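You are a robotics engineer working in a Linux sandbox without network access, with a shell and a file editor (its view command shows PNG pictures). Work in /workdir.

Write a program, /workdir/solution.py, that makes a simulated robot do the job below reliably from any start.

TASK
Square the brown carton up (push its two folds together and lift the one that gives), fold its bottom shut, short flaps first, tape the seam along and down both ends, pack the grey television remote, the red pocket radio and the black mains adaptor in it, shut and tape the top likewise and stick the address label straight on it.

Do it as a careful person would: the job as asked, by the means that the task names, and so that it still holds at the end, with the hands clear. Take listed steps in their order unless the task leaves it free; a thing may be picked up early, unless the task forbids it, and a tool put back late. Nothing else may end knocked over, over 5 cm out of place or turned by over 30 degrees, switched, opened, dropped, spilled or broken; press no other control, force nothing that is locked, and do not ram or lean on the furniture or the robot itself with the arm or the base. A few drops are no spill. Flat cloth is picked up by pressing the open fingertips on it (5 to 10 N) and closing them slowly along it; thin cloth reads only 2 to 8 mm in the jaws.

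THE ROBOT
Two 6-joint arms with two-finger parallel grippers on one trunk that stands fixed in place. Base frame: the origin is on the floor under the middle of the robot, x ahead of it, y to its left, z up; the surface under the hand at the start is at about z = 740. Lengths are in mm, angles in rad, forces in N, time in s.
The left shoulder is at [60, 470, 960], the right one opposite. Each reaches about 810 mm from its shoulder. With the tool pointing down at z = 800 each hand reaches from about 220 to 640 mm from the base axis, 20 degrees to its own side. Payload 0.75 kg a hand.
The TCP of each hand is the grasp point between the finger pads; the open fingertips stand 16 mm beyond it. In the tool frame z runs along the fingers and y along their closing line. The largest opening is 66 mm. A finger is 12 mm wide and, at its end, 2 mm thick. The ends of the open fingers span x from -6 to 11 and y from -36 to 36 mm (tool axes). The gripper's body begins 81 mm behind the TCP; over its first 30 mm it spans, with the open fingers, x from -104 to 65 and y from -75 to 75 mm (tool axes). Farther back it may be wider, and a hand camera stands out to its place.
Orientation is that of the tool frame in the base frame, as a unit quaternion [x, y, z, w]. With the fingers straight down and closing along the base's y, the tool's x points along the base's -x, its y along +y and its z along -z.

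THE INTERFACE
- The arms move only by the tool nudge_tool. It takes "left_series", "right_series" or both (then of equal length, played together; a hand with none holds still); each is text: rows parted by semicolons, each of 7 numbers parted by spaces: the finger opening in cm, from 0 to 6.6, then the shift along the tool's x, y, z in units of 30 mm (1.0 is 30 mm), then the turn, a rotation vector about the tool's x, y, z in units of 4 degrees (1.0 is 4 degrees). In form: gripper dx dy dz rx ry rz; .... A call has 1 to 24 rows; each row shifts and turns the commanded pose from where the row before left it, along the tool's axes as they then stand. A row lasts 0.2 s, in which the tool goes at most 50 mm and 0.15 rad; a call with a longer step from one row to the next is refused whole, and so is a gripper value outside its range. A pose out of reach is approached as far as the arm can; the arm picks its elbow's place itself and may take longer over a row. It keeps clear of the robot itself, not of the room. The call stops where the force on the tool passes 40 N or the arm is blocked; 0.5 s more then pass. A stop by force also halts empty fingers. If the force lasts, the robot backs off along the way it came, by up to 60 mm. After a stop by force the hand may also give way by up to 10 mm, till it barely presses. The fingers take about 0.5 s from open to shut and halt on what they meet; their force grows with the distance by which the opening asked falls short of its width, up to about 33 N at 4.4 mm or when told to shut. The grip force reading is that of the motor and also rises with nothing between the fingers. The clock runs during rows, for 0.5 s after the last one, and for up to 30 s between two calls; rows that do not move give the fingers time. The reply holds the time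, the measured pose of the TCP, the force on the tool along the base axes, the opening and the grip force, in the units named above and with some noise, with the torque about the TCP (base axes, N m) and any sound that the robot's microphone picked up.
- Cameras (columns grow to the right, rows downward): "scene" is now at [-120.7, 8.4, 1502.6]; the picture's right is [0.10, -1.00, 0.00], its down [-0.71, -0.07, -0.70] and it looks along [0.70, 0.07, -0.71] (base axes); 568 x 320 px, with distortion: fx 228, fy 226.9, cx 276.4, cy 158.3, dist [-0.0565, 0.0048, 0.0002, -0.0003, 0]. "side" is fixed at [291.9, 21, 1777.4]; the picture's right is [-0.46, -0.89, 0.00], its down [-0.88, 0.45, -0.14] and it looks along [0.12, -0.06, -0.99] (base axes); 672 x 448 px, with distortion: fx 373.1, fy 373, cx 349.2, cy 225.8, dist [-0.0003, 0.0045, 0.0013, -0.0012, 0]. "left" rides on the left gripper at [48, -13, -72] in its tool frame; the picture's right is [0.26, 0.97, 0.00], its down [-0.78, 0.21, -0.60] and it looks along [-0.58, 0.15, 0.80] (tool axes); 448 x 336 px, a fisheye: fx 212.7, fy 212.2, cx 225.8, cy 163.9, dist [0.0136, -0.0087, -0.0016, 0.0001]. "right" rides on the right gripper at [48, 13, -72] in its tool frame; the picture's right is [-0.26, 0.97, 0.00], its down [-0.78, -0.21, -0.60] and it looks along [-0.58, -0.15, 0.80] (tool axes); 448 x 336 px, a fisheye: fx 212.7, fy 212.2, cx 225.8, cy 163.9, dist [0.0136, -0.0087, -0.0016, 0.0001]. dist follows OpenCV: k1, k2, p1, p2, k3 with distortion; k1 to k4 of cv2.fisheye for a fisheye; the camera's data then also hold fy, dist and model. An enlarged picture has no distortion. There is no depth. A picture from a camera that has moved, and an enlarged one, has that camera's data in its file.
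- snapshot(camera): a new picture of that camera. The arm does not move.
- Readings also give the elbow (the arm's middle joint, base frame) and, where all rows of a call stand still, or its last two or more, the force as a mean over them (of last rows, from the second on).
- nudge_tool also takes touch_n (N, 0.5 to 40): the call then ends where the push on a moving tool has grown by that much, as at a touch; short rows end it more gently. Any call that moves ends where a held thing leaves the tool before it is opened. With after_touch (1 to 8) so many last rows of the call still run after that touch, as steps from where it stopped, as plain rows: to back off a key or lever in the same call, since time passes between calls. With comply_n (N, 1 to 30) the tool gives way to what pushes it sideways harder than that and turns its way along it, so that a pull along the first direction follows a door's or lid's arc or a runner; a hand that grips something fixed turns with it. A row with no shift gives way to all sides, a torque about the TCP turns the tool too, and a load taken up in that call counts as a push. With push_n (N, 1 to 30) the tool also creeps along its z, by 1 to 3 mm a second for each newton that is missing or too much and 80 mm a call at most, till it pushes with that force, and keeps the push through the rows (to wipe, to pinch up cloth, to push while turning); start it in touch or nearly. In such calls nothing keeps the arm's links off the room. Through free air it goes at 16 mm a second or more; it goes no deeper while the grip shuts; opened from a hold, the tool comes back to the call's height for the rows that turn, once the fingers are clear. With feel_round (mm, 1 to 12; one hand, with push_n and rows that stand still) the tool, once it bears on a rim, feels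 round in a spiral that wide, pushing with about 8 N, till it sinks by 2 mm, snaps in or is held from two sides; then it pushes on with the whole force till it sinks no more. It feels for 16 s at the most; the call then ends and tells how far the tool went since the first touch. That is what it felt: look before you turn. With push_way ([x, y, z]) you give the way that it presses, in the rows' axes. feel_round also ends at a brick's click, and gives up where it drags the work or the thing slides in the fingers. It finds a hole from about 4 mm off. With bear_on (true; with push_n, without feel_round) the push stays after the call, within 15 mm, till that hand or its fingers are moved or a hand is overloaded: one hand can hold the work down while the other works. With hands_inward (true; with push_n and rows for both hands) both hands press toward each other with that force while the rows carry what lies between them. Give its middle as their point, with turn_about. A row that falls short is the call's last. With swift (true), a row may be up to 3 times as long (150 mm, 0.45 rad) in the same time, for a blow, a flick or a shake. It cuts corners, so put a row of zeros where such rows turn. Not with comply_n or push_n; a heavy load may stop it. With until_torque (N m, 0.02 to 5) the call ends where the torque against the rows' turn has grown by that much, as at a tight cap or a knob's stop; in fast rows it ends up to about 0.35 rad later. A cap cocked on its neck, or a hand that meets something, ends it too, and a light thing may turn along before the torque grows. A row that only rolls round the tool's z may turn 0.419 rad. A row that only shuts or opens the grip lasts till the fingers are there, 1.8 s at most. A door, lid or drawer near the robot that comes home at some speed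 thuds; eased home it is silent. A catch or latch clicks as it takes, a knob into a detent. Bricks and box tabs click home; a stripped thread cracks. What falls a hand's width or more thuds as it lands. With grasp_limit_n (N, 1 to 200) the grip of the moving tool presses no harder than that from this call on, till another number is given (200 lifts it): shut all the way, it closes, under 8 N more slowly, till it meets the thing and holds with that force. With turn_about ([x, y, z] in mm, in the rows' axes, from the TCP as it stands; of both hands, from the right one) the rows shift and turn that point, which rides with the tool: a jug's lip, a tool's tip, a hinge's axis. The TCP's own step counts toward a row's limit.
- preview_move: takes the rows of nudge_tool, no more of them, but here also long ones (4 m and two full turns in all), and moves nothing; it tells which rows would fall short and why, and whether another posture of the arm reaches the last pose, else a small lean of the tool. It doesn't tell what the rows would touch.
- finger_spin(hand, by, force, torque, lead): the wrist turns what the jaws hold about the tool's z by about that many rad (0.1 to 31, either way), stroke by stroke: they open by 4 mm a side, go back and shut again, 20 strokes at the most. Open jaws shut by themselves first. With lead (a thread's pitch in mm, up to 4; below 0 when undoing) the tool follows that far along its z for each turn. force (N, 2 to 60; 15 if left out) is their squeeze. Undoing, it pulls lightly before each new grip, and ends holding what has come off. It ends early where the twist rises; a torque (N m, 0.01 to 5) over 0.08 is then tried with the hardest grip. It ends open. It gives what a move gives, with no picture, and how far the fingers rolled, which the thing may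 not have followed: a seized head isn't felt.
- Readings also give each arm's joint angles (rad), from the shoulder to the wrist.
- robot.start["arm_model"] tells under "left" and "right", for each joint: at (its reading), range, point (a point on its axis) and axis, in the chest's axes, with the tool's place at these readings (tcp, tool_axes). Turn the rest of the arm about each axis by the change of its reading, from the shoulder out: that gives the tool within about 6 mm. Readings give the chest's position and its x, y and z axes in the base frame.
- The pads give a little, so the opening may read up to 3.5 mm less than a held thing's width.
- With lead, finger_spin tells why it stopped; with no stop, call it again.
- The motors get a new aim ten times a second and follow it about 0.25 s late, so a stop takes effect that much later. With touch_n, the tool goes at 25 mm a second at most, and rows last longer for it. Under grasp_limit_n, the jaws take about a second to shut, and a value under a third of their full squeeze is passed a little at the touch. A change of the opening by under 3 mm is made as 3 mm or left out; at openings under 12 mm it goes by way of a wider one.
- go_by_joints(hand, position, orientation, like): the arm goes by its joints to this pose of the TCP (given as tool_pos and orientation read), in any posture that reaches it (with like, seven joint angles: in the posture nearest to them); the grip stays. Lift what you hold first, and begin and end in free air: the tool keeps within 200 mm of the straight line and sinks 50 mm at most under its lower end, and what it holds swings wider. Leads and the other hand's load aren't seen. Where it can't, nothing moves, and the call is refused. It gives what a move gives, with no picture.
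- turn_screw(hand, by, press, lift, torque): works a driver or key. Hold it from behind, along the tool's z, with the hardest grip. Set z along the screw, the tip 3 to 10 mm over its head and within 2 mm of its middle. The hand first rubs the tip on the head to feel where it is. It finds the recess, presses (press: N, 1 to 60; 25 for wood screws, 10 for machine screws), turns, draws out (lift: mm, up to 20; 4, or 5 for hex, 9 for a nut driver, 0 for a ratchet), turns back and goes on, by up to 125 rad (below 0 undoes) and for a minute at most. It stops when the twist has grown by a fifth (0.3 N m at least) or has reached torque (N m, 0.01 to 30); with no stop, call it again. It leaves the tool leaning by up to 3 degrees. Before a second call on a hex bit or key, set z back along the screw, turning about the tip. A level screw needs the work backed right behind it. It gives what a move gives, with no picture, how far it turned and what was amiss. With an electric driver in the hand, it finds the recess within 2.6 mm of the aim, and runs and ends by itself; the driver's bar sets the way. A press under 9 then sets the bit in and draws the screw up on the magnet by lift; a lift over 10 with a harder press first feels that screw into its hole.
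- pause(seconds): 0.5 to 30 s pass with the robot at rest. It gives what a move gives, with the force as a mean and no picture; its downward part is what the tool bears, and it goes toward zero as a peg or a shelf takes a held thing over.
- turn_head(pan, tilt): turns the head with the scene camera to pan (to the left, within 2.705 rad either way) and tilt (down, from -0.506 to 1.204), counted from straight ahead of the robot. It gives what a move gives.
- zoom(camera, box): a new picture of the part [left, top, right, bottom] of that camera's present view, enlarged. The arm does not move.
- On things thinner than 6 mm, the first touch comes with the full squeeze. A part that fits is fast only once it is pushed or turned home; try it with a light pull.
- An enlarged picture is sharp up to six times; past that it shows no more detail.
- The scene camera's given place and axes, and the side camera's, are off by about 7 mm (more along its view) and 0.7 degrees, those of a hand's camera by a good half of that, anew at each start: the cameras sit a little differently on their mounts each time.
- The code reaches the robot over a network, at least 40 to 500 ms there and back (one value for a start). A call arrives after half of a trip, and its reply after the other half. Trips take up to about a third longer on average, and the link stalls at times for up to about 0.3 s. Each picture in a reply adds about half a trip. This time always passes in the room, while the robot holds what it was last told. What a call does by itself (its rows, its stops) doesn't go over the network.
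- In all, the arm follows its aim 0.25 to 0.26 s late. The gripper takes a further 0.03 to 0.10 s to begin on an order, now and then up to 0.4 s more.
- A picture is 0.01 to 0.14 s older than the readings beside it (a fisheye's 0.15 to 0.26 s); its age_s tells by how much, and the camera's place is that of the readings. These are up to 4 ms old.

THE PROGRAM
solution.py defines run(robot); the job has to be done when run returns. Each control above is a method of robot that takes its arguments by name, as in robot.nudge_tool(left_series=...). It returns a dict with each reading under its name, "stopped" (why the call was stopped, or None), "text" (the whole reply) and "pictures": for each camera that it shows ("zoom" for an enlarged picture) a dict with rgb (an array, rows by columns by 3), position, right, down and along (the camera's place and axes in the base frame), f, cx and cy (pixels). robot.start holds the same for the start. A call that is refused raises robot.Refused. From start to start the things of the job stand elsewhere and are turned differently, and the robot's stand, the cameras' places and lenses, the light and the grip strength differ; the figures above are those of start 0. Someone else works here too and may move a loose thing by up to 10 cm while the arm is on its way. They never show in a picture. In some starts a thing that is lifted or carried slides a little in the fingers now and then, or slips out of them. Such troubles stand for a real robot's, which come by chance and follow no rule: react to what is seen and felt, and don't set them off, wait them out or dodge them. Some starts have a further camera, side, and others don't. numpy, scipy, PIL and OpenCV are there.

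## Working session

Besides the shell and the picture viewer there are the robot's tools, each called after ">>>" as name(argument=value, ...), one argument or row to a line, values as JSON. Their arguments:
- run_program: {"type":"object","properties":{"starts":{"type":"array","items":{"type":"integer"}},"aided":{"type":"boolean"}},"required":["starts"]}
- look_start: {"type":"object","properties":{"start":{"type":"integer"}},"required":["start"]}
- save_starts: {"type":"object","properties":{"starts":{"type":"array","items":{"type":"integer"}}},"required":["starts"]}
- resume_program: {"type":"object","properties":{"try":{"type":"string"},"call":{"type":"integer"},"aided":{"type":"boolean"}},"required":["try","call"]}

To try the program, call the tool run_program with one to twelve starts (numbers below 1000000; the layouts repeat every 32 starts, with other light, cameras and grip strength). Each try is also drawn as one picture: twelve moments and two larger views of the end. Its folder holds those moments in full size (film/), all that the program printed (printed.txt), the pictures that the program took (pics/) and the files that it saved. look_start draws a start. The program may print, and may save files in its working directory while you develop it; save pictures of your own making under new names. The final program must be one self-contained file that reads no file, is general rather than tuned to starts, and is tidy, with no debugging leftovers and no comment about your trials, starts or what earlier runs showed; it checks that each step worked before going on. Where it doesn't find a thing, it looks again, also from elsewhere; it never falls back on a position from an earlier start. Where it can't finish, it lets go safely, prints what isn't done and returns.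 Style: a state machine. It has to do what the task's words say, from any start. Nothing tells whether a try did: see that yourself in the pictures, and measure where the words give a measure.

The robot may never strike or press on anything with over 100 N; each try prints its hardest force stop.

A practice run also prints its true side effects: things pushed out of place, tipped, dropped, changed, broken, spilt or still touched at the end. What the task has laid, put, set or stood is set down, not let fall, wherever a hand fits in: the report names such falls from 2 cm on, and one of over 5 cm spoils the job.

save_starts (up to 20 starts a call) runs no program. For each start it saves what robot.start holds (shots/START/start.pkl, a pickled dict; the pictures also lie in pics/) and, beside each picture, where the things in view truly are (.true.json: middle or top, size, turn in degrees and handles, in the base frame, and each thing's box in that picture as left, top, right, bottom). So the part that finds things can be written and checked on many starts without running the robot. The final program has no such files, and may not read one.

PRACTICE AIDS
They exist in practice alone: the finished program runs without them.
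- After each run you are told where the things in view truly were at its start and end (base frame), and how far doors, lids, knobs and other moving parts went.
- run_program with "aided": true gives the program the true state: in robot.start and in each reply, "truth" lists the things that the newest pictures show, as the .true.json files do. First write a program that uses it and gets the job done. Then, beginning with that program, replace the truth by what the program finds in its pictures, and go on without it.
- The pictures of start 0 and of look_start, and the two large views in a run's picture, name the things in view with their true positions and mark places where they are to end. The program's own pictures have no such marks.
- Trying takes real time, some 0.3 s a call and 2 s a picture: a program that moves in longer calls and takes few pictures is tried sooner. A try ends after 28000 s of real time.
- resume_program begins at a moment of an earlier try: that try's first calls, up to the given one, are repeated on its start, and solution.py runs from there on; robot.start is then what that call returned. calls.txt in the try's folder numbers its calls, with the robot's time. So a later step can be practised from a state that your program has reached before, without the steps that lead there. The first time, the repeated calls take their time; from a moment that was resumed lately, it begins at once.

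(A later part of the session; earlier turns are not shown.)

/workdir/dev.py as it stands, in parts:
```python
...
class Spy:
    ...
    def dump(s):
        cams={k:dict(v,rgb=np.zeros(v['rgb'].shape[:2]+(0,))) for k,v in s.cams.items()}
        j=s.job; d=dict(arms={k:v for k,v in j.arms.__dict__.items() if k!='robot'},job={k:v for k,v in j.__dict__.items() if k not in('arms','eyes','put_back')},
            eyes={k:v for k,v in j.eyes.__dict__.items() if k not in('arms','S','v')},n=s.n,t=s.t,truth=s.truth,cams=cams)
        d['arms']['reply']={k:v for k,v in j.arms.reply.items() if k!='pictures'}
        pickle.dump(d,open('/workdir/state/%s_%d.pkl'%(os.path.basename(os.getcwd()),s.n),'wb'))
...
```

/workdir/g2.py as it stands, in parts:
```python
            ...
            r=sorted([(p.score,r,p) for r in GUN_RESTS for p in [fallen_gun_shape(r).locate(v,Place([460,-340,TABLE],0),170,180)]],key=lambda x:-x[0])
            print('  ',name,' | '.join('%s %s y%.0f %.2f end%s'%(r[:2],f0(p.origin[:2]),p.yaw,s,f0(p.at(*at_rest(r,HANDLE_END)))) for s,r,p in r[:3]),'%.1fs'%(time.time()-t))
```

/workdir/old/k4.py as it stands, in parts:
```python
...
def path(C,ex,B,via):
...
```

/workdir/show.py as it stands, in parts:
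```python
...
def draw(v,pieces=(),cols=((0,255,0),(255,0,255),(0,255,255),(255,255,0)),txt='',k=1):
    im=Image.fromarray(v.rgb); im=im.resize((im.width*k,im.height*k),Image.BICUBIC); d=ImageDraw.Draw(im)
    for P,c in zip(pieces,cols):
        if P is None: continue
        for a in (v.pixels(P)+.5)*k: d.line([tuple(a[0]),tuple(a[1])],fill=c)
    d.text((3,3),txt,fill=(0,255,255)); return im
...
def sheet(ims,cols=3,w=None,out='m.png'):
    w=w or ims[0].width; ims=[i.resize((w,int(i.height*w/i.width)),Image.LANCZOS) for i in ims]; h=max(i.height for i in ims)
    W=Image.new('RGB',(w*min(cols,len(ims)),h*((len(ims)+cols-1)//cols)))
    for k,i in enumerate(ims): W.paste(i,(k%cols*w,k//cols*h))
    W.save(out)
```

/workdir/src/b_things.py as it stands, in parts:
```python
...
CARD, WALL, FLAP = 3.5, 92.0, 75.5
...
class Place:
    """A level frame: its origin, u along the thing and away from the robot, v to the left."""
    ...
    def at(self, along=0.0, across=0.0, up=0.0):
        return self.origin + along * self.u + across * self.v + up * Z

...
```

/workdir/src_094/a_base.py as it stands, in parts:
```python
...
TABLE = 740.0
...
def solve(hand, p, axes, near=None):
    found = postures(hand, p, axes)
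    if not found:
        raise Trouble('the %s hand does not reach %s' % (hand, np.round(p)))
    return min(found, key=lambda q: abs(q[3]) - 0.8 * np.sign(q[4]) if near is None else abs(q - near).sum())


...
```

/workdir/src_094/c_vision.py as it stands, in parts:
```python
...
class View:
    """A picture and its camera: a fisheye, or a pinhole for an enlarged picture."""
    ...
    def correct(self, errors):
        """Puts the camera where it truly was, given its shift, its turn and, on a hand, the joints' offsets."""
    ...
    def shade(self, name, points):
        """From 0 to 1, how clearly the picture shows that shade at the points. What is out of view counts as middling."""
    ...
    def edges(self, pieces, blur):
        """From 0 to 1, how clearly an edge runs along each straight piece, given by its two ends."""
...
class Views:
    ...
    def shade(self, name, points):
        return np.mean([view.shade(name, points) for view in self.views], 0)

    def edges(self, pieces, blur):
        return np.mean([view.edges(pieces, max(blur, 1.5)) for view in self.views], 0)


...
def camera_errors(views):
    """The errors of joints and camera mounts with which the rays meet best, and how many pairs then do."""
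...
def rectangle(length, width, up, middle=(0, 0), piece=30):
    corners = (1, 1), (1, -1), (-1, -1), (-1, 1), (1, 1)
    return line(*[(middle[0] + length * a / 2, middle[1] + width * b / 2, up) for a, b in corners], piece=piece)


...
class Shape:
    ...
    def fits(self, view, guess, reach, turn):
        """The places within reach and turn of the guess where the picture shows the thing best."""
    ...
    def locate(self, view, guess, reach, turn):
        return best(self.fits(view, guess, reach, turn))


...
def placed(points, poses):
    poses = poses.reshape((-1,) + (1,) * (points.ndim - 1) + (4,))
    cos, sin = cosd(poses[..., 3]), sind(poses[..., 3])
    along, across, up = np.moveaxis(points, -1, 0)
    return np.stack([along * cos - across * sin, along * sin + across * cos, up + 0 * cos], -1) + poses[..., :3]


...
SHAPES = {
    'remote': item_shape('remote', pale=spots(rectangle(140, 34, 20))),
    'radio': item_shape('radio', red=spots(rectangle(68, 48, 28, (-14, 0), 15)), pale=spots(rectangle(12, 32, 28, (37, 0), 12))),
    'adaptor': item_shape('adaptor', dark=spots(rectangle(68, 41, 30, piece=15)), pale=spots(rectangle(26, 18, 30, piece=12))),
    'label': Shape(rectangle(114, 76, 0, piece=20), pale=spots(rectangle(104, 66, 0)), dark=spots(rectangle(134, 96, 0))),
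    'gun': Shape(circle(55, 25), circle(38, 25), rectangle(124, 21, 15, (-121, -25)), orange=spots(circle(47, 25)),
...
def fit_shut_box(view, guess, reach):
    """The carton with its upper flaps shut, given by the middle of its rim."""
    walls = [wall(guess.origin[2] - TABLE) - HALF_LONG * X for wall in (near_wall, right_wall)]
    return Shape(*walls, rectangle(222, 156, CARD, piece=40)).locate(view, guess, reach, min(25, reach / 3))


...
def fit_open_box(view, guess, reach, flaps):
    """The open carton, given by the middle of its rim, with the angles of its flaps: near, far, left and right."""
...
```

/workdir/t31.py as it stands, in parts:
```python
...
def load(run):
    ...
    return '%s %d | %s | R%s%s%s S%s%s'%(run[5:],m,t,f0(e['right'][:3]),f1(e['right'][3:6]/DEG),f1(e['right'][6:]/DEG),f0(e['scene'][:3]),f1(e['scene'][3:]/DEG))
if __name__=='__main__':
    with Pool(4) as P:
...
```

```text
truly, at the start (base frame, mm): brown carton middle [426.0, -137.0, 742.0], turned -87.0 degrees; grey television remote middle [366.0, 145.0, 750.0], turned 77.0 degrees; brown carton inside top [387.0, -139.0, 818.0], turned -87.0 degrees; red pocket radio middle [422.0, 37.0, 754.0], turned 66.0 degrees; black mains adaptor middle [557.0, 111.0, 755.0], turned -58.0 degrees; address label middle [640.0, -77.0, 815.0], turned -88.0 degrees; brown carton back bottom flap middle [352.0, -291.0, 751.0], turned to 0.0 degrees (shut 90.0, open 0.0); brown carton back wall middle [436.0, -286.0, 751.0], turned to 178.0 degrees (shut 90.0, open 0.0); brown carton front bottom flap middle [343.0, -142.0, 742.0], turned to 0.0 degrees (shut 90.0, open 0.0); brown carton right bottom flap middle [358.0, -326.0, 744.0], turned to -0.0 degrees (shut 90.0, open 0.0); brown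 carton left bottom flap middle [345.0, -106.0, 748.0], turned to 0.0 degrees (shut 90.0, open 0.0); brown carton left wall middle [424.0, -102.0, 748.0], turned to 2.0 degrees (shut 90.0, open 0.0); brown carton back top flap middle [519.0, -281.0, 751.0], turned to 0.0 degrees (shut 90.0, open 0.0); brown carton front top flap middle [510.0, -132.0, 742.0], turned to 0.0 degrees (shut 90.0, open 0.0); brown carton left top flap middle [504.0, -97.0, 748.0], turned to 0.0 degrees (shut 90.0, open 0.0); red tape gun middle [456.0, -469.0, 769.0], turned 17.0 degrees
truly, at the end (base frame, mm): brown carton middle [397.0, -102.0, 787.0], turned -11.0 degrees; grey television remote middle [390.0, -134.0, 757.0], turned 81.0 degrees; brown carton inside top [382.0, -177.0, 748.0], turned -11.0 degrees; red pocket radio middle [398.0, -171.0, 787.0], turned -14.0 degrees; black mains adaptor middle [376.0, -208.0, 760.0], turned -98.0 degrees; address label middle [394.0, -155.0, 835.0], turned -103.0 degrees; red tape gun middle [459.0, -467.0, 769.0], turned 17.0 degrees; brown carton back top flap middle [377.0, -216.0, 833.0], turned to 90.1 degrees (shut 90.0, open 0.0); brown carton back wall middle [370.0, -253.0, 787.0], turned to 91.2 degrees (shut 90.0, open 0.0); brown carton right top flap middle [456.0, -193.0, 829.0], turned to 90.0 degrees (shut 90.0, open 0.0); brown carton left top flap middle [311.0, -163.0, 829.0], turned to 90.0 degrees (shut 90.0, open 0.0); mug middle [120.0, -860.0, 847.0], turned 110.0 degrees
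truly, parts that move: brown carton back bottom flap turns from 90 (shut) to 0 (open) degrees: 0 at the start, -6.4 to 90.4 on the way, 90 at the end; brown carton back wall turns from 90 (shut) to 0 (open) degrees: 178 at the start, 45 to 178 on the way, 91.2 at the end; brown carton front bottom flap turns from 90 (shut) to 0 (open) degrees: 0 at the start, 0 to 90.5 on the way, 90 at the end; brown carton right bottom flap turns from 90 (shut) to 0 (open) degrees: -0 at the start, -0 to 150.4 on the way, 89.7 at the end; brown carton left bottom flap turns from 90 (shut) to 0 (open) degrees: 0 at the start, 0 to 153.5 on the way, 89.7 at the end; brown carton left wall turns from 90 (shut) to 0 (open) degrees: 2 at the start, 2 to 135 on the way, 88.8 at the end; brown carton back top flap turns from 90 (shut) to 0 (open) degrees: 0 at the start, -52.8 to 90.3 on the way, 90.1 at the end; brown carton front top flap turns from 90 (shut) to 0 (open) degrees: 0 at the start, -30.7 to 90.3 on the way, 90.3 at the end
return_gun: the arm was stopped in row 7 (right hand): the held thing left the tool; the commanded pose is now the measured one

start 275: the program ran to its end; ended at 1295 s after 620 calls; force stops 27, the hardest at 43 N; side effects: none; picture: runs/095_start275/film.png
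truly, at the start (base frame, mm): brown carton middle [412.0, -85.0, 742.0], turned -105.0 degrees; grey television remote middle [370.0, 162.0, 750.0], turned -86.0 degrees; brown carton inside top [374.0, -75.0, 818.0], turned -105.0 degrees; red pocket radio middle [338.0, 87.0, 754.0], turned -89.0 degrees; black mains adaptor middle [530.0, 140.0, 755.0], turned -77.0 degrees; address label middle [596.0, -45.0, 815.0], turned -81.0 degrees; brown carton back bottom flap middle [293.0, -209.0, 751.0], turned to 0.0 degrees (shut 90.0, open 0.0); brown carton back wall middle [374.0, -230.0, 751.0], turned to 178.0 degrees (shut 90.0, open 0.0); brown carton front bottom flap middle [331.0, -64.0, 742.0], turned to 0.0 degrees (shut 90.0, open 0.0); brown carton left bottom flap middle [344.0, -31.0, 748.0], turned to 0.0 degrees (shut 90.0, open 0.0); brown carton right bottom flap middle [288.0, -244.0, 744.0], turned to -0.0 degrees (shut 90.0, open 0.0); brown carton left wall middle [421.0, -51.0, 748.0], turned to 2.0 degrees (shut 90.0, open 0.0); brown carton back top flap middle [456.0, -251.0, 751.0], turned to 0.0 degrees (shut 90.0, open 0.0); brown carton front top flap middle [493.0, -106.0, 742.0], turned to 0.0 degrees (shut 90.0, open 0.0); brown carton left top flap middle [498.0, -71.0, 748.0], turned to 0.0 degrees (shut 90.0, open 0.0); red t-shirt middle [691.0, 139.0, 772.0], its own corners (two of the hem, then the upper outer ends) [[687.0, 218.0, 741.0], [695.0, 146.0, 741.0], [593.0, 90.0, 741.0], [768.0, 194.0, 741.0]], the middle of its top edge [669.0, 55.0, 745.0], 20% lying open
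truly, at the end (base frame, mm): brown carton middle [504.0, -77.0, 788.0], turned -23.0 degrees; grey television remote middle [501.0, -116.0, 758.0], turned -116.0 degrees; brown carton inside top [474.0, -147.0, 748.0], turned -23.0 degrees; red pocket radio middle [473.0, -144.0, 788.0], turned 150.0 degrees; black mains adaptor middle [467.0, -186.0, 761.0], turned -111.0 degrees; address label middle [597.0, -45.0, 815.0], turned -81.0 degrees; red tape gun middle [411.0, -453.0, 769.0], turned 12.0 degrees; brown carton back top flap middle [446.0, -219.0, 871.0], turned to 0.1 degrees (shut 90.0, open 0.0); brown carton back wall middle [446.0, -219.0, 787.0], turned to 91.3 degrees (shut 90.0, open 0.0); mug middle [70.0, -810.0, 847.0], turned 110.0 degrees
truly, parts that move: brown carton back bottom flap turns from 90 (shut) to 0 (open) degrees: 0 at the start, -8.1 to 90.4 on the way, 89.8 at the end; brown carton back wall turns from 90 (shut) to 0 (open) degrees: 178 at the start, 45 to 178 on the way, 91.3 at the end; brown carton front bottom flap turns from 90 (shut) to 0 (open) degrees: 0 at the start, 0 to 90.4 on the way, 89.8 at the end; brown carton left bottom flap turns from 90 (shut) to 0 (open) degrees: 0 at the start, -0.7 to 149.6 on the way, 89.7 at the end; brown carton right bottom flap turns from 90 (shut) to 0 (open) degrees: -0 at the start, -0.3 to 151 on the way, 89.7 at the end; brown carton left wall turns from 90 (shut) to 0 (open) degrees: 2 at the start, 2 to 135 on the way, 88.7 at the end; brown carton back top flap turns from 90 (shut) to 0 (open) degrees: 0 at the start, -54.7 to 9.5 on the way, 0.1 at the end; brown carton front top flap turns from 90 (shut) to 0 (open) degrees: 0 at the start, -32 to 5 on the way, -1.7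 at the end
arrange: the radio is not to be seen
arrange: the radio is not to be seen
arrange: the radio is not to be seen
arrange: the radio is not to be seen
fold_long: the arm was stopped in row 4 (left hand): the force on the tool passed its limit at 40 N (the readings are from after the stop); the commanded pose is now the measured one
fold_long: the arm was stopped in row 4 (left hand): the force on the tool passed its limit at 40 N (the readings are from after the stop); the commanded pose is now the measured one
fold_long: the arm was stopped in row 4 (left hand): the force on the tool passed its limit at 40 N (the readings are from after the stop); the commanded pose is now the measured one
fold_long: the arm was stopped in row 4 (left hand): the force on the tool passed its limit at 40 N (the readings are from after the stop); the commanded pose is now the measured one
fold_long: the arm was stopped in row 3 (right hand): the force on the tool passed its limit at 42 N (the readings are from after the stop); the commanded pose is now the measured one
Not done: top shut and taped, label stuck on

start 276: the program ran to its end; ended at 991 s after 575 calls; force stops 0; side effects: none; picture: runs/095_start276/film.png
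truly, at the start (base frame, mm): grey television remote middle [340.0, 175.0, 750.0], turned -90.0 degrees; brown carton inside top [349.0, -115.0, 818.0], turned -84.0 degrees; red pocket radio middle [382.0, 88.0, 754.0], turned 63.0 degrees; black mains adaptor middle [502.0, 133.0, 755.0], turned -91.0 degrees; address label middle [588.0, -43.0, 815.0], turned -85.0 degrees; brown carton left wall middle [385.0, -76.0, 748.0], turned to 2.0 degrees (shut 90.0, open 0.0); brown carton back wall middle [403.0, -260.0, 751.0], turned to 178.0 degrees (shut 90.0, open 0.0); brown carton front bottom flap middle [305.0, -119.0, 742.0], turned to 0.0 degrees (shut 90.0, open 0.0); brown carton left bottom flap middle [306.0, -84.0, 748.0], turned to 0.0 degrees (shut 90.0, open 0.0); brown carton back bottom flap middle [320.0, -268.0, 751.0], turned to 0.0 degrees (shut 90.0, open 0.0); brown carton front top flap middle [472.0, -103.0, 742.0], turned to 0.0 degrees (shut 90.0, open 0.0); brown carton left top flap middle [465.0, -68.0, 748.0], turned to 0.0 degrees (shut 90.0, open 0.0); brown carton back top flap middle [486.0, -252.0, 751.0], turned to 0.0 degrees (shut 90.0, open 0.0); brown carton right wall middle [406.0, -296.0, 744.0], turned to 2.0 degrees (shut 90.0, open 0.0); brown carton right bottom flap middle [327.0, -303.0, 744.0], turned to -0.0 degrees (shut 90.0, open 0.0); brown carton right top flap middle [486.0, -288.0, 744.0], turned to -0.0 degrees (shut 90.0, open 0.0)
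truly, at the end (base frame, mm): brown carton middle [356.0, -100.0, 787.0], turned -6.0 degrees; grey television remote middle [360.0, -132.0, 757.0], turned -99.0 degrees; brown carton inside top [348.0, -176.0, 748.0], turned -6.0 degrees; red pocket radio middle [340.0, -182.0, 789.0], turned -2.0 degrees; black mains adaptor middle [353.0, -199.0, 760.0], turned -94.0 degrees; address label middle [361.0, -153.0, 835.0], turned -97.0 degrees; red tape gun middle [412.0, -498.0, 769.0], turned 14.0 degrees; brown carton back top flap middle [349.0, -215.0, 833.0], turned to 90.1 degrees (shut 90.0, open 0.0); brown carton back wall middle [344.0, -253.0, 788.0], turned to 91.9 degrees (shut 90.0, open 0.0); brown carton right top flap middle [423.0, -186.0, 829.0], turned to 90.0 degrees (shut 90.0, open 0.0); mug middle [70.0, -810.0, 847.0], turned 110.0 degrees; brown carton left top flap middle [277.0, -168.0, 829.0], turned to 90.0 degrees (shut 90.0, open 0.0)
truly, parts that move: brown carton left wall turns from 90 (shut) to 0 (open) degrees: 2 at the start, 2 to 135 on the way, 88.1 at the end; brown carton back wall turns from 90 (shut) to 0 (open) degrees: 178 at the start, 45 to 178 on the way, 91.9 at the end; brown carton front bottom flap turns from 90 (shut) to 0 (open) degrees: 0 at the start, 0 to 90.4 on the way, 89.9 at the end; brown carton left bottom flap turns from 90 (shut) to 0 (open) degrees: 0 at the start, 0 to 149.8 on the way, 89.7 at the end; brown carton back bottom flap turns from 90 (shut) to 0 (open) degrees: 0 at the start, -7.3 to 90.4 on the way, 89.9 at the end; brown carton front top flap turns from 90 (shut) to 0 (open) degrees: 0 at the start, -33 to 90.3 on the way, 90.3 at the end; brown carton left top flap turns from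 90 (shut) to 0 (open) degrees: 0 at the start, -1.2 to 143.6 on the way, 90 at the end; brown carton back top flap turns from 90 (shut) to 0 (open) degrees: 0 at the start, -54.2 to 90.3 on the way, 90.1 at the end
```

```bash
cd /workdir; for s in 274 267 275; do echo == $s; ls runs/095_start$s/pics | grep png | tail -150 | sed 's/.png//' | tr '\n' ' ' | tail -c 900; echo; done; tail -75 runs/095_start267/calls.txt | tr '\n' ';'; echo; grep -vE "s (nudge_tool|snapshot|zoom|pause|go_by_joints)$" runs/095_start275/calls.txt | head -40 | cut -c1-150
```

```text
== 274
5_right 193_zoom 195_zoom 213_zoom 255_zoom 256_zoom 259_right 261_zoom 266_right 269_zoom 270_zoom 271_zoom 289_zoom 290_zoom 299_zoom 300_zoom 301_zoom 302_zoom 306_left 318_zoom 319_zoom 320_zoom 321_zoom 324_right 329_right 334_zoom 335_zoom 336_zoom 337_zoom 340_right 344_right 349_zoom 350_zoom 351_zoom 352_zoom 355_right 359_right 363_zoom 364_zoom 365_zoom 366_zoom 370_right 374_right 378_zoom 379_zoom 380_zoom 381_zoom 384_right 389_right 393_zoom 394_zoom 395_zoom 396_zoom 399_right 403_right 407_zoom 408_zoom 410_zoom 411_zoom 414_right 418_right 422_zoom 423_zoom 424_zoom 425_zoom 428_right 433_right 437_zoom 438_zoom 439_zoom 440_zoom 443_right 447_right 451_zoom 452_zoom 453_zoom 454_zoom 458_right 462_right 466_zoom 467_zoom 468_zoom 469_zoom 472_right 476_right 481_zoom 482_zoom 483_zoom 484_zoom 487_right 491_right 495_zoom 496_zoom 497_zoom 498_zoom 501_right 507_right 
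== 267
oom 070_zoom 071_zoom 085_zoom 086_zoom 096_zoom 123_zoom 124_zoom 151_zoom 167_zoom 170_right 172_zoom 173_zoom 178_right 186_zoom 188_zoom 207_zoom 249_zoom 250_zoom 253_right 255_zoom 260_right 263_zoom 264_zoom 265_zoom 288_zoom 289_zoom 296_zoom 297_zoom 298_zoom 299_zoom 304_left 315_zoom 316_zoom 317_zoom 318_zoom 323_right 336_zoom 337_zoom 338_zoom 339_zoom 343_right 358_right 360_zoom 361_zoom 362_zoom 366_left 380_zoom 381_zoom 382_zoom 386_right 399_right 401_zoom 402_zoom 406_left 418_zoom 419_zoom 423_right 436_right 438_zoom 439_zoom 461_zoom 469_zoom 470_zoom 493_zoom 508_zoom 511_right 514_zoom 515_zoom 519_right 529_zoom 530_zoom 531_zoom 537_zoom 538_zoom 541_right 544_zoom 547_right 558_zoom 559_zoom 562_right 564_zoom 568_right 579_zoom 580_zoom 583_right 585_zoom 588_right 600_zoom 601_zoom 604_right 606_zoom 609_right 621_zoom 622_zoom 625_right 627_zoom 630_right 
== 275
3_zoom 104_zoom 108_right 113_right 118_zoom 119_zoom 120_zoom 121_zoom 122_zoom 123_zoom 124_zoom 126_zoom 127_zoom 136_zoom 137_zoom 138_zoom 140_zoom 141_zoom 143_zoom 157_zoom 158_zoom 159_zoom 161_zoom 174_zoom 175_zoom 199_zoom 200_zoom 224_zoom 239_zoom 242_right 245_zoom 246_zoom 250_right 257_zoom 260_zoom 275_zoom 313_zoom 314_zoom 317_right 319_zoom 323_right 327_zoom 328_zoom 329_zoom 348_zoom 349_zoom 357_zoom 358_zoom 359_zoom 361_zoom 365_left 378_zoom 379_zoom 380_zoom 381_zoom 386_right 399_right 401_zoom 402_zoom 403_zoom 408_left 421_zoom 422_zoom 423_zoom 427_right 440_right 442_zoom 443_zoom 447_left 459_zoom 460_zoom 464_right 478_right 480_zoom 481_zoom 504_zoom 505_zoom 527_zoom 544_zoom 545_zoom 548_right 551_zoom 555_right 578_zoom 579_zoom 582_right 584_zoom 588_right 611_zoom 612_zoom 615_right 617_zoom 621_right 644_zoom 645_zoom 648_right 650_zoom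 654_right 
516 913.6 s nudge_tool;517 919.0 s zoom;518 922.5 s nudge_tool;519 923.5 s nudge_tool;520 923.5 s snapshot;521 926.9 s nudge_tool;522 931.4 s nudge_tool;523 934.6 s nudge_tool;524 935.4 s nudge_tool;525 936.3 s nudge_tool;526 937.1 s go_by_joints;527 938.3 s nudge_tool;528 940.9 s nudge_tool;529 943.5 s nudge_tool;530 944.3 s go_by_joints;531 944.3 s zoom;532 944.6 s zoom;533 949.2 s nudge_tool;534 950.2 s nudge_tool;535 950.2 s snapshot;536 954.9 s nudge_tool;537 960.2 s zoom;538 963.6 s nudge_tool;539 964.6 s nudge_tool;540 964.6 s snapshot;541 968.0 s nudge_tool;542 972.6 s nudge_tool;543 976.0 s nudge_tool;544 976.8 s nudge_tool;545 977.7 s nudge_tool;546 978.6 s go_by_joints;547 979.8 s nudge_tool;548 982.3 s nudge_tool;549 984.9 s nudge_tool;550 985.7 s go_by_joints;551 985.8 s zoom;552 986.0 s zoom;553 990.9 s nudge_tool;554 991.8 s nudge_tool;555 991.9 s snapshot;556 996.5 s nudge_tool;557 1001.5 s zoom;558 1005.0 s nudge_tool;559 1006.0 s nudge_tool;560 1006.0 s snapshot;561 1009.4 s nudge_tool;562 1013.9 s nudge_tool;563 1017.3 s nudge_tool;564 1018.1 s nudge_tool;565 1019.0 s nudge_tool;566 1019.9 s go_by_joints;567 1021.0 s nudge_tool;568 1023.6 s nudge_tool;569 1026.3 s nudge_tool;570 1027.1 s go_by_joints;571 1027.1 s zoom;572 1027.4 s zoom;573 1032.0 s nudge_tool;574 1033.0 s nudge_tool;575 1033.1 s snapshot;576 1037.7 s nudge_tool;577 1042.9 s zoom;578 1046.3 s nudge_tool;579 1047.3 s nudge_tool;580 1047.3 s snapshot;581 1050.7 s nudge_tool;582 1055.4 s nudge_tool;583 1058.8 s nudge_tool;584 1059.6 s nudge_tool;585 1060.5 s nudge_tool;586 1061.4 s go_by_joints;587 1062.5 s nudge_tool;588 1065.2 s nudge_tool;589 1067.8 s nudge_tool;590 1068.6 s go_by_joints;
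1 1.2 s turn_head
```

View /workdir/runs/095_start274/film.png

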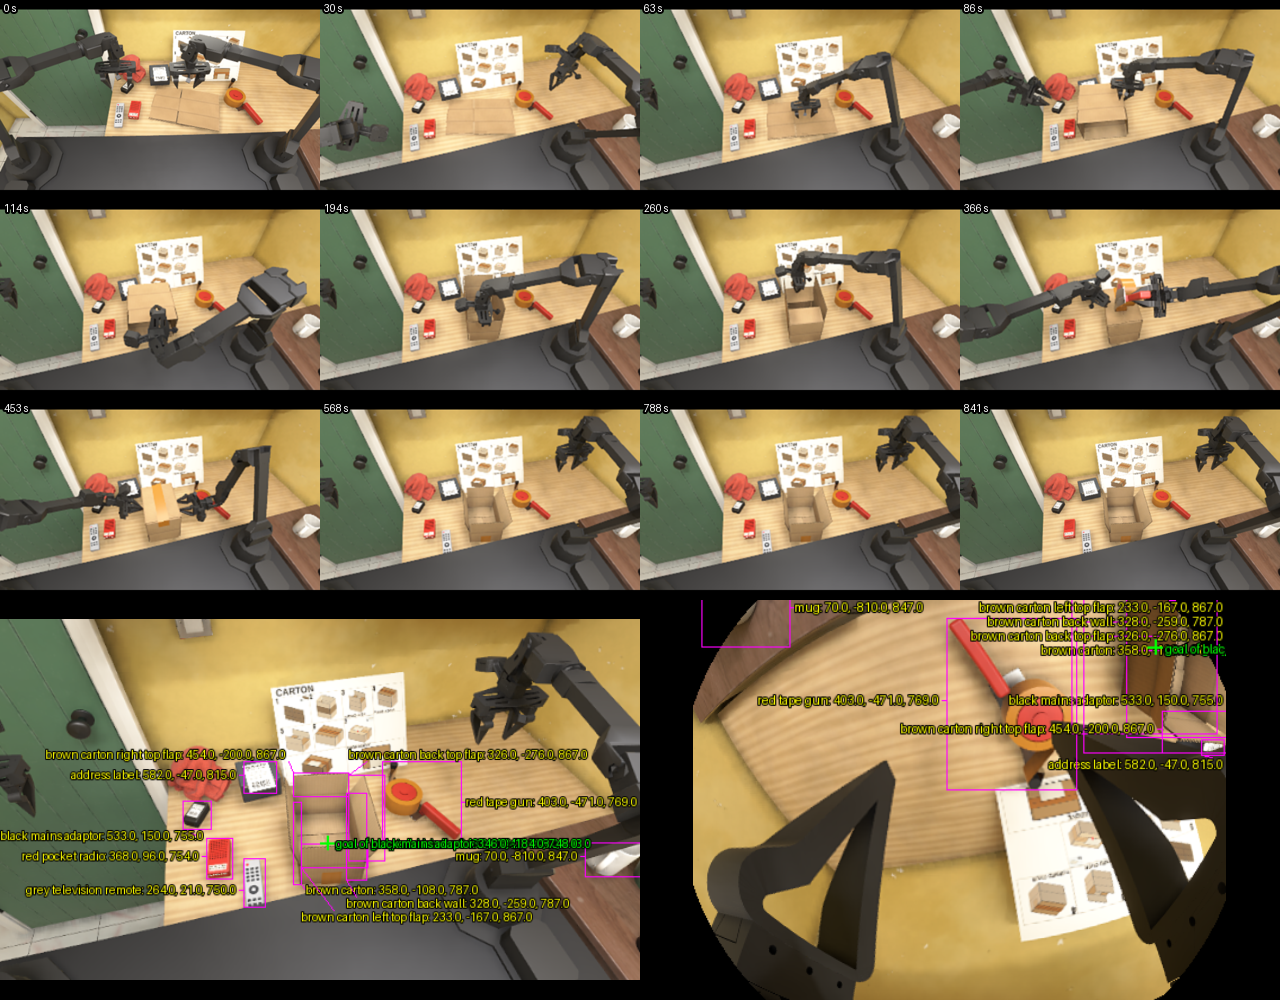

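View /workdir/runs/095_start267/film.png

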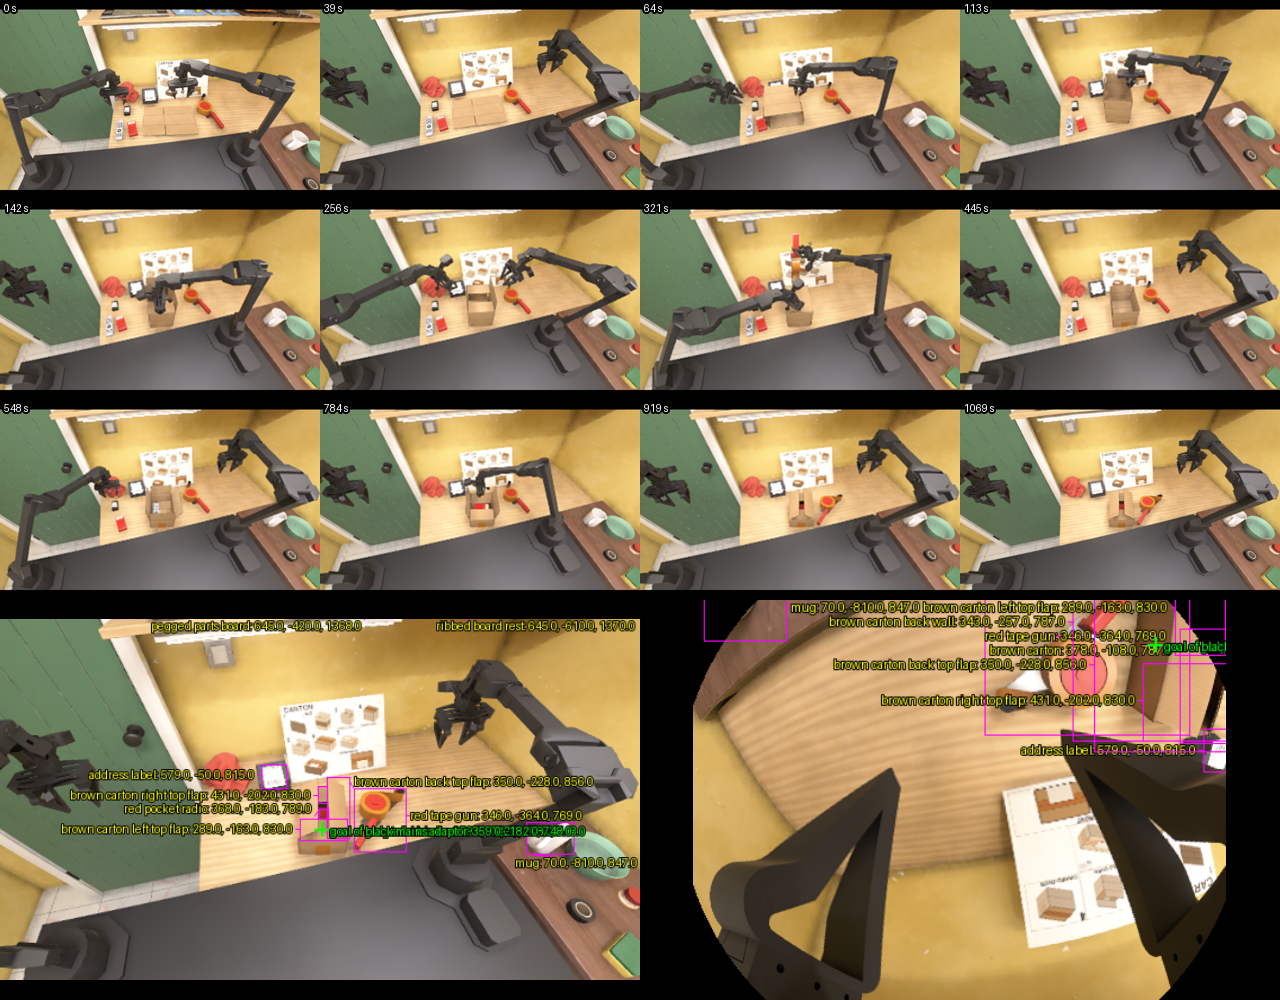

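View /workdir/runs/095_start275/film.png

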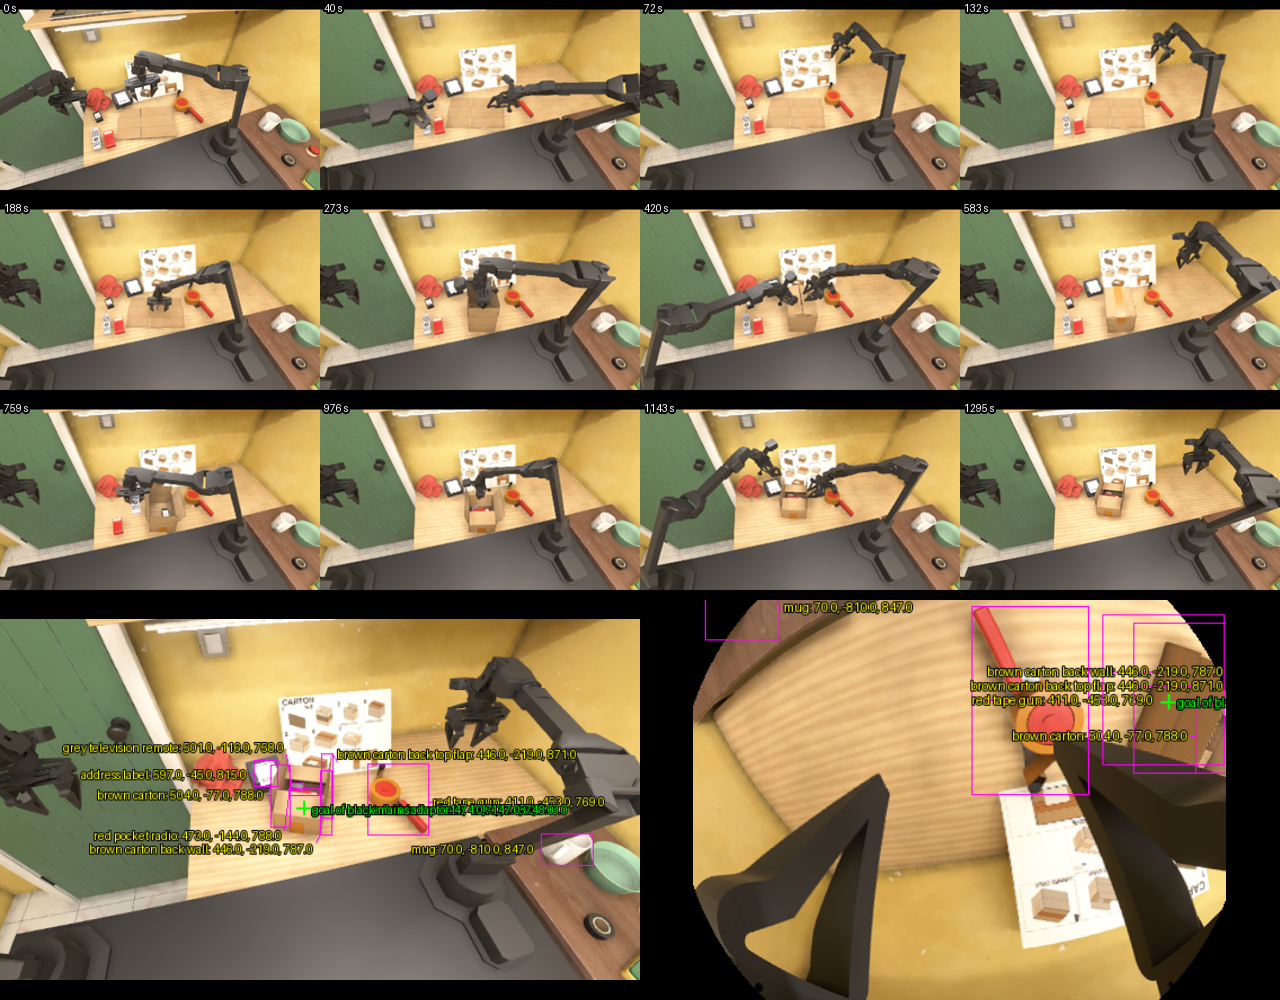

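```bash
cd /workdir; sed -n 243,284p src/c_vision.py; sed -n 352,363p src/c_vision.py; cat > t36.py <<'E'
from t31 import *
def errs(run):
    f='/tmp/err_%s.pkl'%run[5:]
    if not os.path.exists(f): pickle.dump(camera_errors(load(run))[0],open(f,'wb'))
    return pickle.load(open(f,'rb'))
def view(run,name):
    p=json.load(open('%s/pics/%s.json'%(run,name))); p['rgb']=np.asarray(Image.open('%s/pics/%s.png'%(run,name)).convert('RGB'))
    e=errs(run)
    if 'zoom' in name: return View(p,'scene').correct(e)
    cam=name.split('_')[1]; v=View(p,cam); A=v.given[1]; sg=1 if cam=='right' else -1
    M=np.array([[-.26*sg,.97,0],[-.78,-.21*sg,-.6],[-.58,-.15*sg,.8]]).T; R=Rotation.from_matrix(A@M.T).as_matrix()
    v.joints=solve(cam,v.given[0]-R@[48,13*sg,-72],R); return v.correct(e)
def parts(sh,v,p):
    P=np.array([np.r_[p.origin,p.yaw]])
    return ' '.join('%s %.2f'%(n,v.shade(n,placed(pts,P)).mean()) for n,pts in sh.shades.items())+' edge %.2f'%v.edges(placed(sh.edges,P),0.7).mean()
if __name__=='__main__':
    ims=[]
    for run,names,k,g in (('runs/095_start274',['319_zoom','320_zoom','321_zoom','324_right','329_right'],'remote',Place([264,21,740],0)),('runs/095_start275',['102_zoom','103_zoom','104_zoom','108_right','113_right','122_zoom'],'radio',Place([338,87,740],0))):
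        for n in names:
            try: v=view(run,n)
            except Exception as e: print(n,e); continue
            p=SHAPES[k].locate(v,g,60,180); print(n,f0(p.origin),'%.0f %.2f'%(p.yaw,p.score),parts(SHAPES[k],v,p))
            ims.append(draw(v,[at(SHAPES[k].edges,p)],txt=n))
    sheet(ims,4,380)
E
python3 t36.py; ls runs/095_start275/pics | grep png | sed 's/.png//' | tr '\n' ' ' | cut -c200-1000
```

```text
def item_shape(name, **shades):
    length, width, height = ITEMS[name]
    foot = line((-length / 2, -width / 2, 0), (-length / 2, width / 2, 0), piece=20)
    around = spots(rectangle(length + 24, width + 24, height / 2))
    return Shape(rectangle(length, width, height, piece=22), foot, wood=around, **shades)


def fallen_gun_shape(rest):
    """What shows of the gun from above. Its side plate hides the middle of the roll."""
    roll = rest[0]
    handle = at_rest(rest, spots(line((-70, -25, 0), (-185, -25, 0), piece=12)))
    roller = at_rest(rest, spots(line((110, -59, -20), (110, -59, 20), piece=7)))
    rims = at_rest(rest, np.concatenate([circle(55, up) for up in ((-24, 24) if roll % 180 else (25 * cosd(roll),))]))
    if roll % 180:
        tape = at_rest(rest, spots(circle(55, -8), circle(55, 14)))
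        rims, tape = rims[rims[:, 0, 2] > 60], tape[tape[:, 2] > 85]
    else:
        tape = at_rest(rest, spots(circle(47, 25 * cosd(roll)))[slice(1, 5) if roll else slice(None)])
    red = handle if roll else np.r_[handle, at_rest(rest, spots(circle(25, 25)))[::2]]
    sides = [line(handle[0] + [0, across, 8], handle[-1] + [0, across, 8]) for across in (-15, 15)]
    return Shape(rims, *sides, red=red, orange=np.r_[tape, roller])


SHAPES = {
    'remote': item_shape('remote', pale=spots(rectangle(140, 34, 20))),
    'radio': item_shape('radio', red=spots(rectangle(68, 48, 28, (-14, 0), 15)), pale=spots(rectangle(12, 32, 28, (37, 0), 12))),
    'adaptor': item_shape('adaptor', dark=spots(rectangle(68, 41, 30, piece=15)), pale=spots(rectangle(26, 18, 30, piece=12))),
    'label': Shape(rectangle(114, 76, 0, piece=20), pale=spots(rectangle(104, 66, 0)), dark=spots(rectangle(134, 96, 0))),
    'gun': Shape(circle(55, 25), circle(38, 25), rectangle(124, 21, 15, (-121, -25)), orange=spots(circle(47, 25)),
                 red=spots(circle(25, 25), line((-70, -25, 10), (-180, -25, 10), piece=10))),
    'stuck label': Shape(rectangle(114, 76, 0, piece=20), pale=spots(rectangle(104, 66, 0))),
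    'roller': Shape(line((45, 24, 30), (0, 24, 12), (-8, 24, -9), (-8, -24, -9), (0, -24, 12), (45, -24, 30), piece=16),
                    orange=spots(line((-11, 21, -4), (-11, -21, -4), piece=6), line((30, 21, 24), (30, -21, 24), piece=6))),
    'flat carton': Shape(rectangle(243, 373, 10), *[line((46 * end, 36.5, 12), (121 * end, 36.5, 12)) for end in (-1, 1)]),
}


def fit_fallen_gun(view, guess, reach):
    """The place on the table under the gun's roll, and how the gun rests."""
    fits = {rest: fallen_gun_shape(rest).locate(view, guess, reach, 180) for rest in GUN_RESTS}
    return best(Place(fit.origin, fit.yaw, score=fit.score, rest=rest) for rest, fit in fits.items())

            trials = values + shear[..., None] * np.eye(8)[3] + turn[..., None] * (np.arange(8) > 3)
            unlikely = 0.03 * (abs(trials[..., 4:] - flaps) > 25) + (abs(trials[..., 4:] - 35) > 75)
            scores = match(trials.reshape(-1, 8), blur).reshape(*shear.shape, 5)[..., 1:] - unlikely
            row = scores.max(1).sum(1).argmax()
            values[3:] = trials[row, 0, 3], *trials[row, scores[row].argmax(0), np.arange(4, 8)]
            trials = np.tile(values, (125, 1))
            trials[:, :3] = nearby(np.insert(values[:3], 2, 0), 1.1 * step, step / 2, 1.1 * step, step / 2)[:, [0, 1, 3]]
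            scores = match(trials, blur).sum(1)
            values = trials[scores.argmax()]
        x, y, _, yaw = values[:4]
        fits.append(Place([x, y, rim] + HALF_LONG * heading(yaw), yaw, score=scores.max(), flaps=values[4:]))
    return best(fits)
319_zoom [290 18 740] 177 0.67 wood 0.88 pale 0.75 edge 0.52
320_zoom [290 19 740] 177 0.72 wood 0.87 pale 0.75 edge 0.62
321_zoom [289 19 740] -183 0.67 wood 0.88 pale 0.75 edge 0.53
324_right [280 18 740] -5 0.72 wood 0.83 pale 0.91 edge 0.56
329_right [197 99 740] -92 0.52 wood 0.67 pale 0.58 edge 0.42
102_zoom [335 87 740] 2 0.86 wood 0.99 red 1.00 pale 0.99 edge 0.73
103_zoom [335 86 740] 1 0.77 wood 0.92 red 1.00 pale 0.41 edge 0.77
104_zoom [335 87 740] 2 0.86 wood 0.98 red 1.00 pale 1.00 edge 0.73
108_right [298 112 740] 89 0.48 wood 0.36 red 0.36 pale 0.94 edge 0.41
113_right [337 80 740] 9 0.71 wood 0.78 red 0.98 pale 0.82 edge 0.56
122_zoom [335 87 740] 2 0.87 wood 0.98 red 1.00 pale 1.00 edge 0.74
037_zoom 038_zoom 039_zoom 040_zoom 041_zoom 043_zoom 044_zoom 045_zoom 047_zoom 048_zoom 052_right 057_right 062_zoom 063_zoom 065_zoom 066_zoom 067_zoom 071_right 076_right 081_zoom 082_zoom 084_zoom 085_zoom 086_zoom 090_right 095_right 100_zoom 101_zoom 102_zoom 103_zoom 104_zoom 108_right 113_right 118_zoom 119_zoom 120_zoom 121_zoom 122_zoom 123_zoom 124_zoom 126_zoom 127_zoom 136_zoom 137_zoom 138_zoom 140_zoom 141_zoom 143_zoom 157_zoom 158_zoom 159_zoom 161_zoom 174_zoom 175_zoom 199_zoom 200_zoom 224_zoom 239_zoom 242_right 245_zoom 246_zoom 250_right 257_zoom 260_zoom 275_zoom 313_zoom 314_zoom 317_right 319_zoom 323_right 327_zoom 328_zoom 329_zoom 348_zoom 349_zoom 357_zoom 358_zoom 359_zoom 361_zoom 365_left 378_zoom 379_zoom 380_zoom 381_zoom 386_right 399_right 401_zoom 402_
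```

View /workdir/m.png

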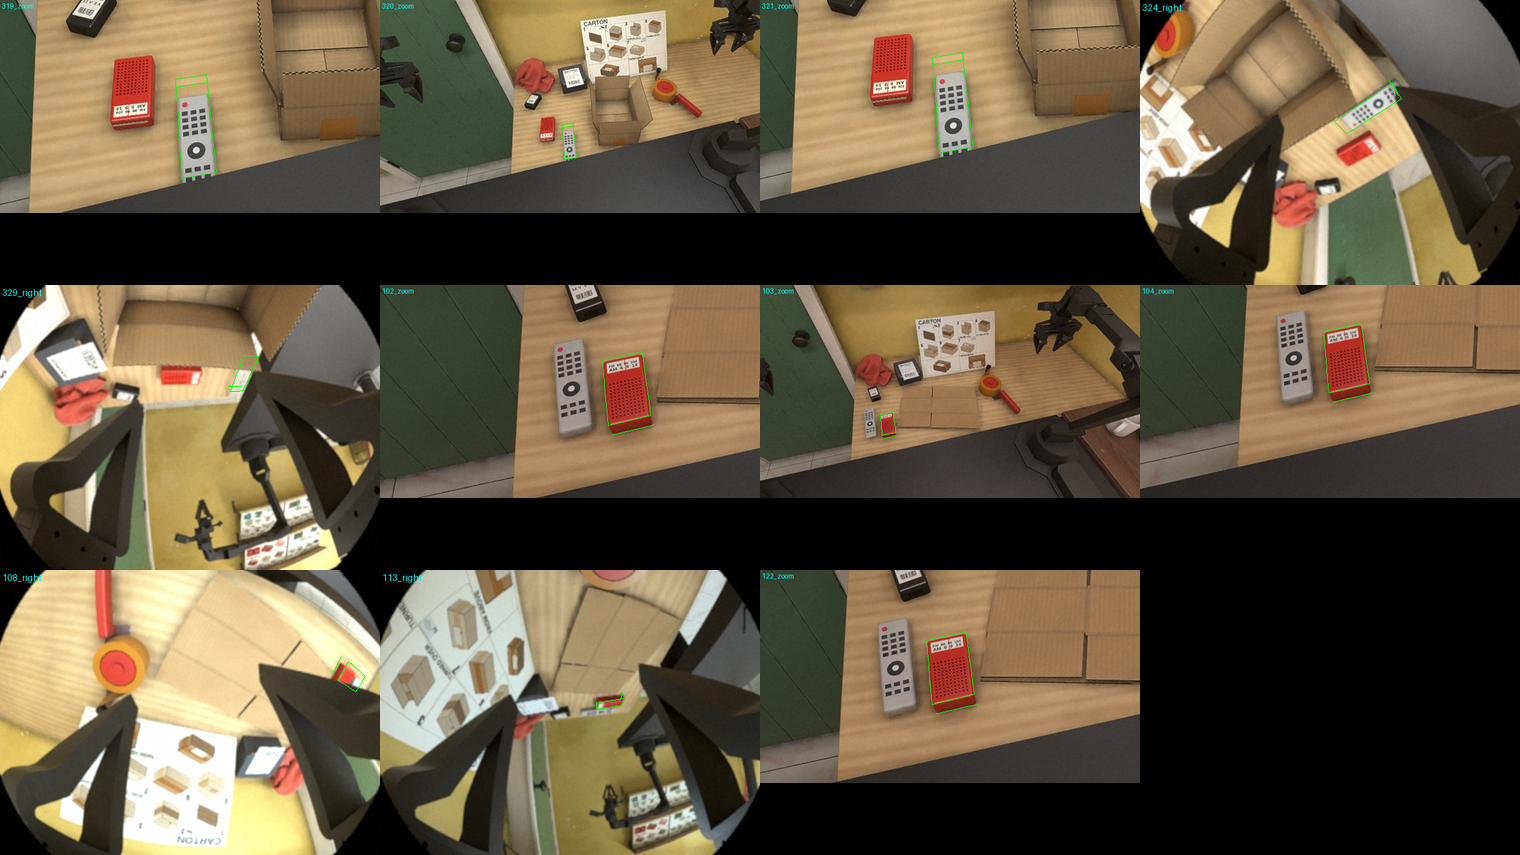

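```bash
cd /workdir; cat > t37.py <<'E'
from t36 import *
run='runs/095_start275'; ims=[]
fl=[0,0,-15,-28]; box=Place([350,-190,TABLE+WALL+CARD],-7)
for n,f in (('480_zoom',fl),('504_zoom',[86,0,-15,-28]),('527_zoom',[86,86,-15,-28]),('544_zoom',[86,86,53,53]),('545_zoom',None),('551_zoom',None),('578_zoom',[86,86,53,53]),('579_zoom',None)):
    v=view(run,n); p=fit_open_box(v,box,110,f) if f else fit_shut_box(v,box,110)
    print(n,f0(p.origin),'%.0f %.2f'%(p.yaw,p.score),f0(getattr(p,'flaps',[])))
    ims.append(draw(v,[at(rectangle(227,157,0),p)],txt=n))
sheet(ims,4,400)
for n in '044_zoom','045_zoom','047_zoom','048_zoom':
    v=view(run,n); 
    for k,g,r in (('remote',Place([470,-230,740],0),420),('radio',Place([470,-230,740],0),420)):
        print(n,k,[ (f0(p.origin[:2]),round(float(p.score),2)) for p in SHAPES[k].fits(v,g,r,180)])
E
python3 t37.py; sed -n 470,520p runs/095_start275/calls.txt | awk '{printf "%s:%s:%s ",$1,$2,substr($4,1,3)}'
```

```text
480_zoom [331 -178 836] -11 0.58 [22 -9 2 -29]
504_zoom [348 -185 836] -11 0.69 [76 3 1 -28]
527_zoom [348 -181 836] -12 0.73 [75 85 -16 -30]
544_zoom [369 -173 836] -13 0.79 [71 84 -3 -3]
545_zoom [370 -177 836] -15 0.48 []
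551_zoom [368 -182 836] -17 0.44 []
578_zoom [409 -172 836] -16 0.77 [70 84 -2 -2]
579_zoom [409 -177 836] -19 0.53 []
044_zoom remote [('[362 162]', 0.82), ('[366 163]', 0.84), ('[362 163]', 0.82), ('[885 -162]', 0.58), ('[379 164]', 0.73)]
044_zoom radio [('[301 110]', 0.65), ('[304 112]', 0.6), ('[335 86]', 0.78), ('[318 113]', 0.6), ('[559 124]', 0.56)]
045_zoom remote [('[363 162]', 0.81), ('[363 162]', 0.82), ('[363 162]', 0.81), ('[389 164]', 0.64), ('[535 -33]', 0.58)]
045_zoom radio [('[335 88]', 0.87), ('[558 142]', 0.62), ('[555 132]', 0.6), ('[558 142]', 0.63), ('[305 -136]', 0.56)]
047_zoom remote [('[362 163]', 0.83), ('[365 163]', 0.84), ('[362 163]', 0.83), ('[888 -162]', 0.58), ('[367 163]', 0.81)]
047_zoom radio [('[301 110]', 0.65), ('[304 112]', 0.6), ('[319 117]', 0.59), ('[559 124]', 0.56), ('[335 86]', 0.77)]
048_zoom remote [('[363 162]', 0.81), ('[363 162]', 0.83), ('[363 162]', 0.81), ('[389 163]', 0.64), ('[464 -93]', 0.58)]
048_zoom radio [('[335 87]', 0.86), ('[454 -153]', 0.57), ('[462 -89]', 0.57), ('[463 -89]', 0.57), ('[472 -69]', 0.57)]
470:944.8:nud 471:975.6:pau 472:978.1:nud 473:980.1:nud 474:983.1:nud 475:983.4:zoo 476:989.6:nud 477:991.0:nud 478:992.5:nud 479:993.9:nud 480:995.5:nud 481:996.8:nud 482:998.9:nud 483:1000.4:nud 484:1001.8:nud 485:1003.6:nud 486:1008.3:nud 487:1009.4:go_ 488:1010.8:nud 489:1012.8:nud 490:1016.8:nud 491:1017.8:go_ 492:1018.1:zoo 493:1019.1:zoo 494:1024.5:nud 495:1025.7:nud 496:1026.0:sna 497:1031.4:nud 498:1032.0:zoo 499:1037.8:nud 500:1040.0:nud 501:1041.3:nud 502:1041.6:sna 503:1047.4:nud 504:1049.4:nud 505:1055.0:nud 506:1056.4:nud 507:1057.8:nud 508:1059.1:nud 509:1060.4:nud 510:1061.6:nud 511:1063.1:nud 512:1064.9:nud 513:1066.7:nud 514:1068.4:nud 515:1070.2:nud 516:1071.6:nud 517:1073.4:nud 518:1077.6:nud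 519:1078.7:go_ 520:1080.1:nud 
```

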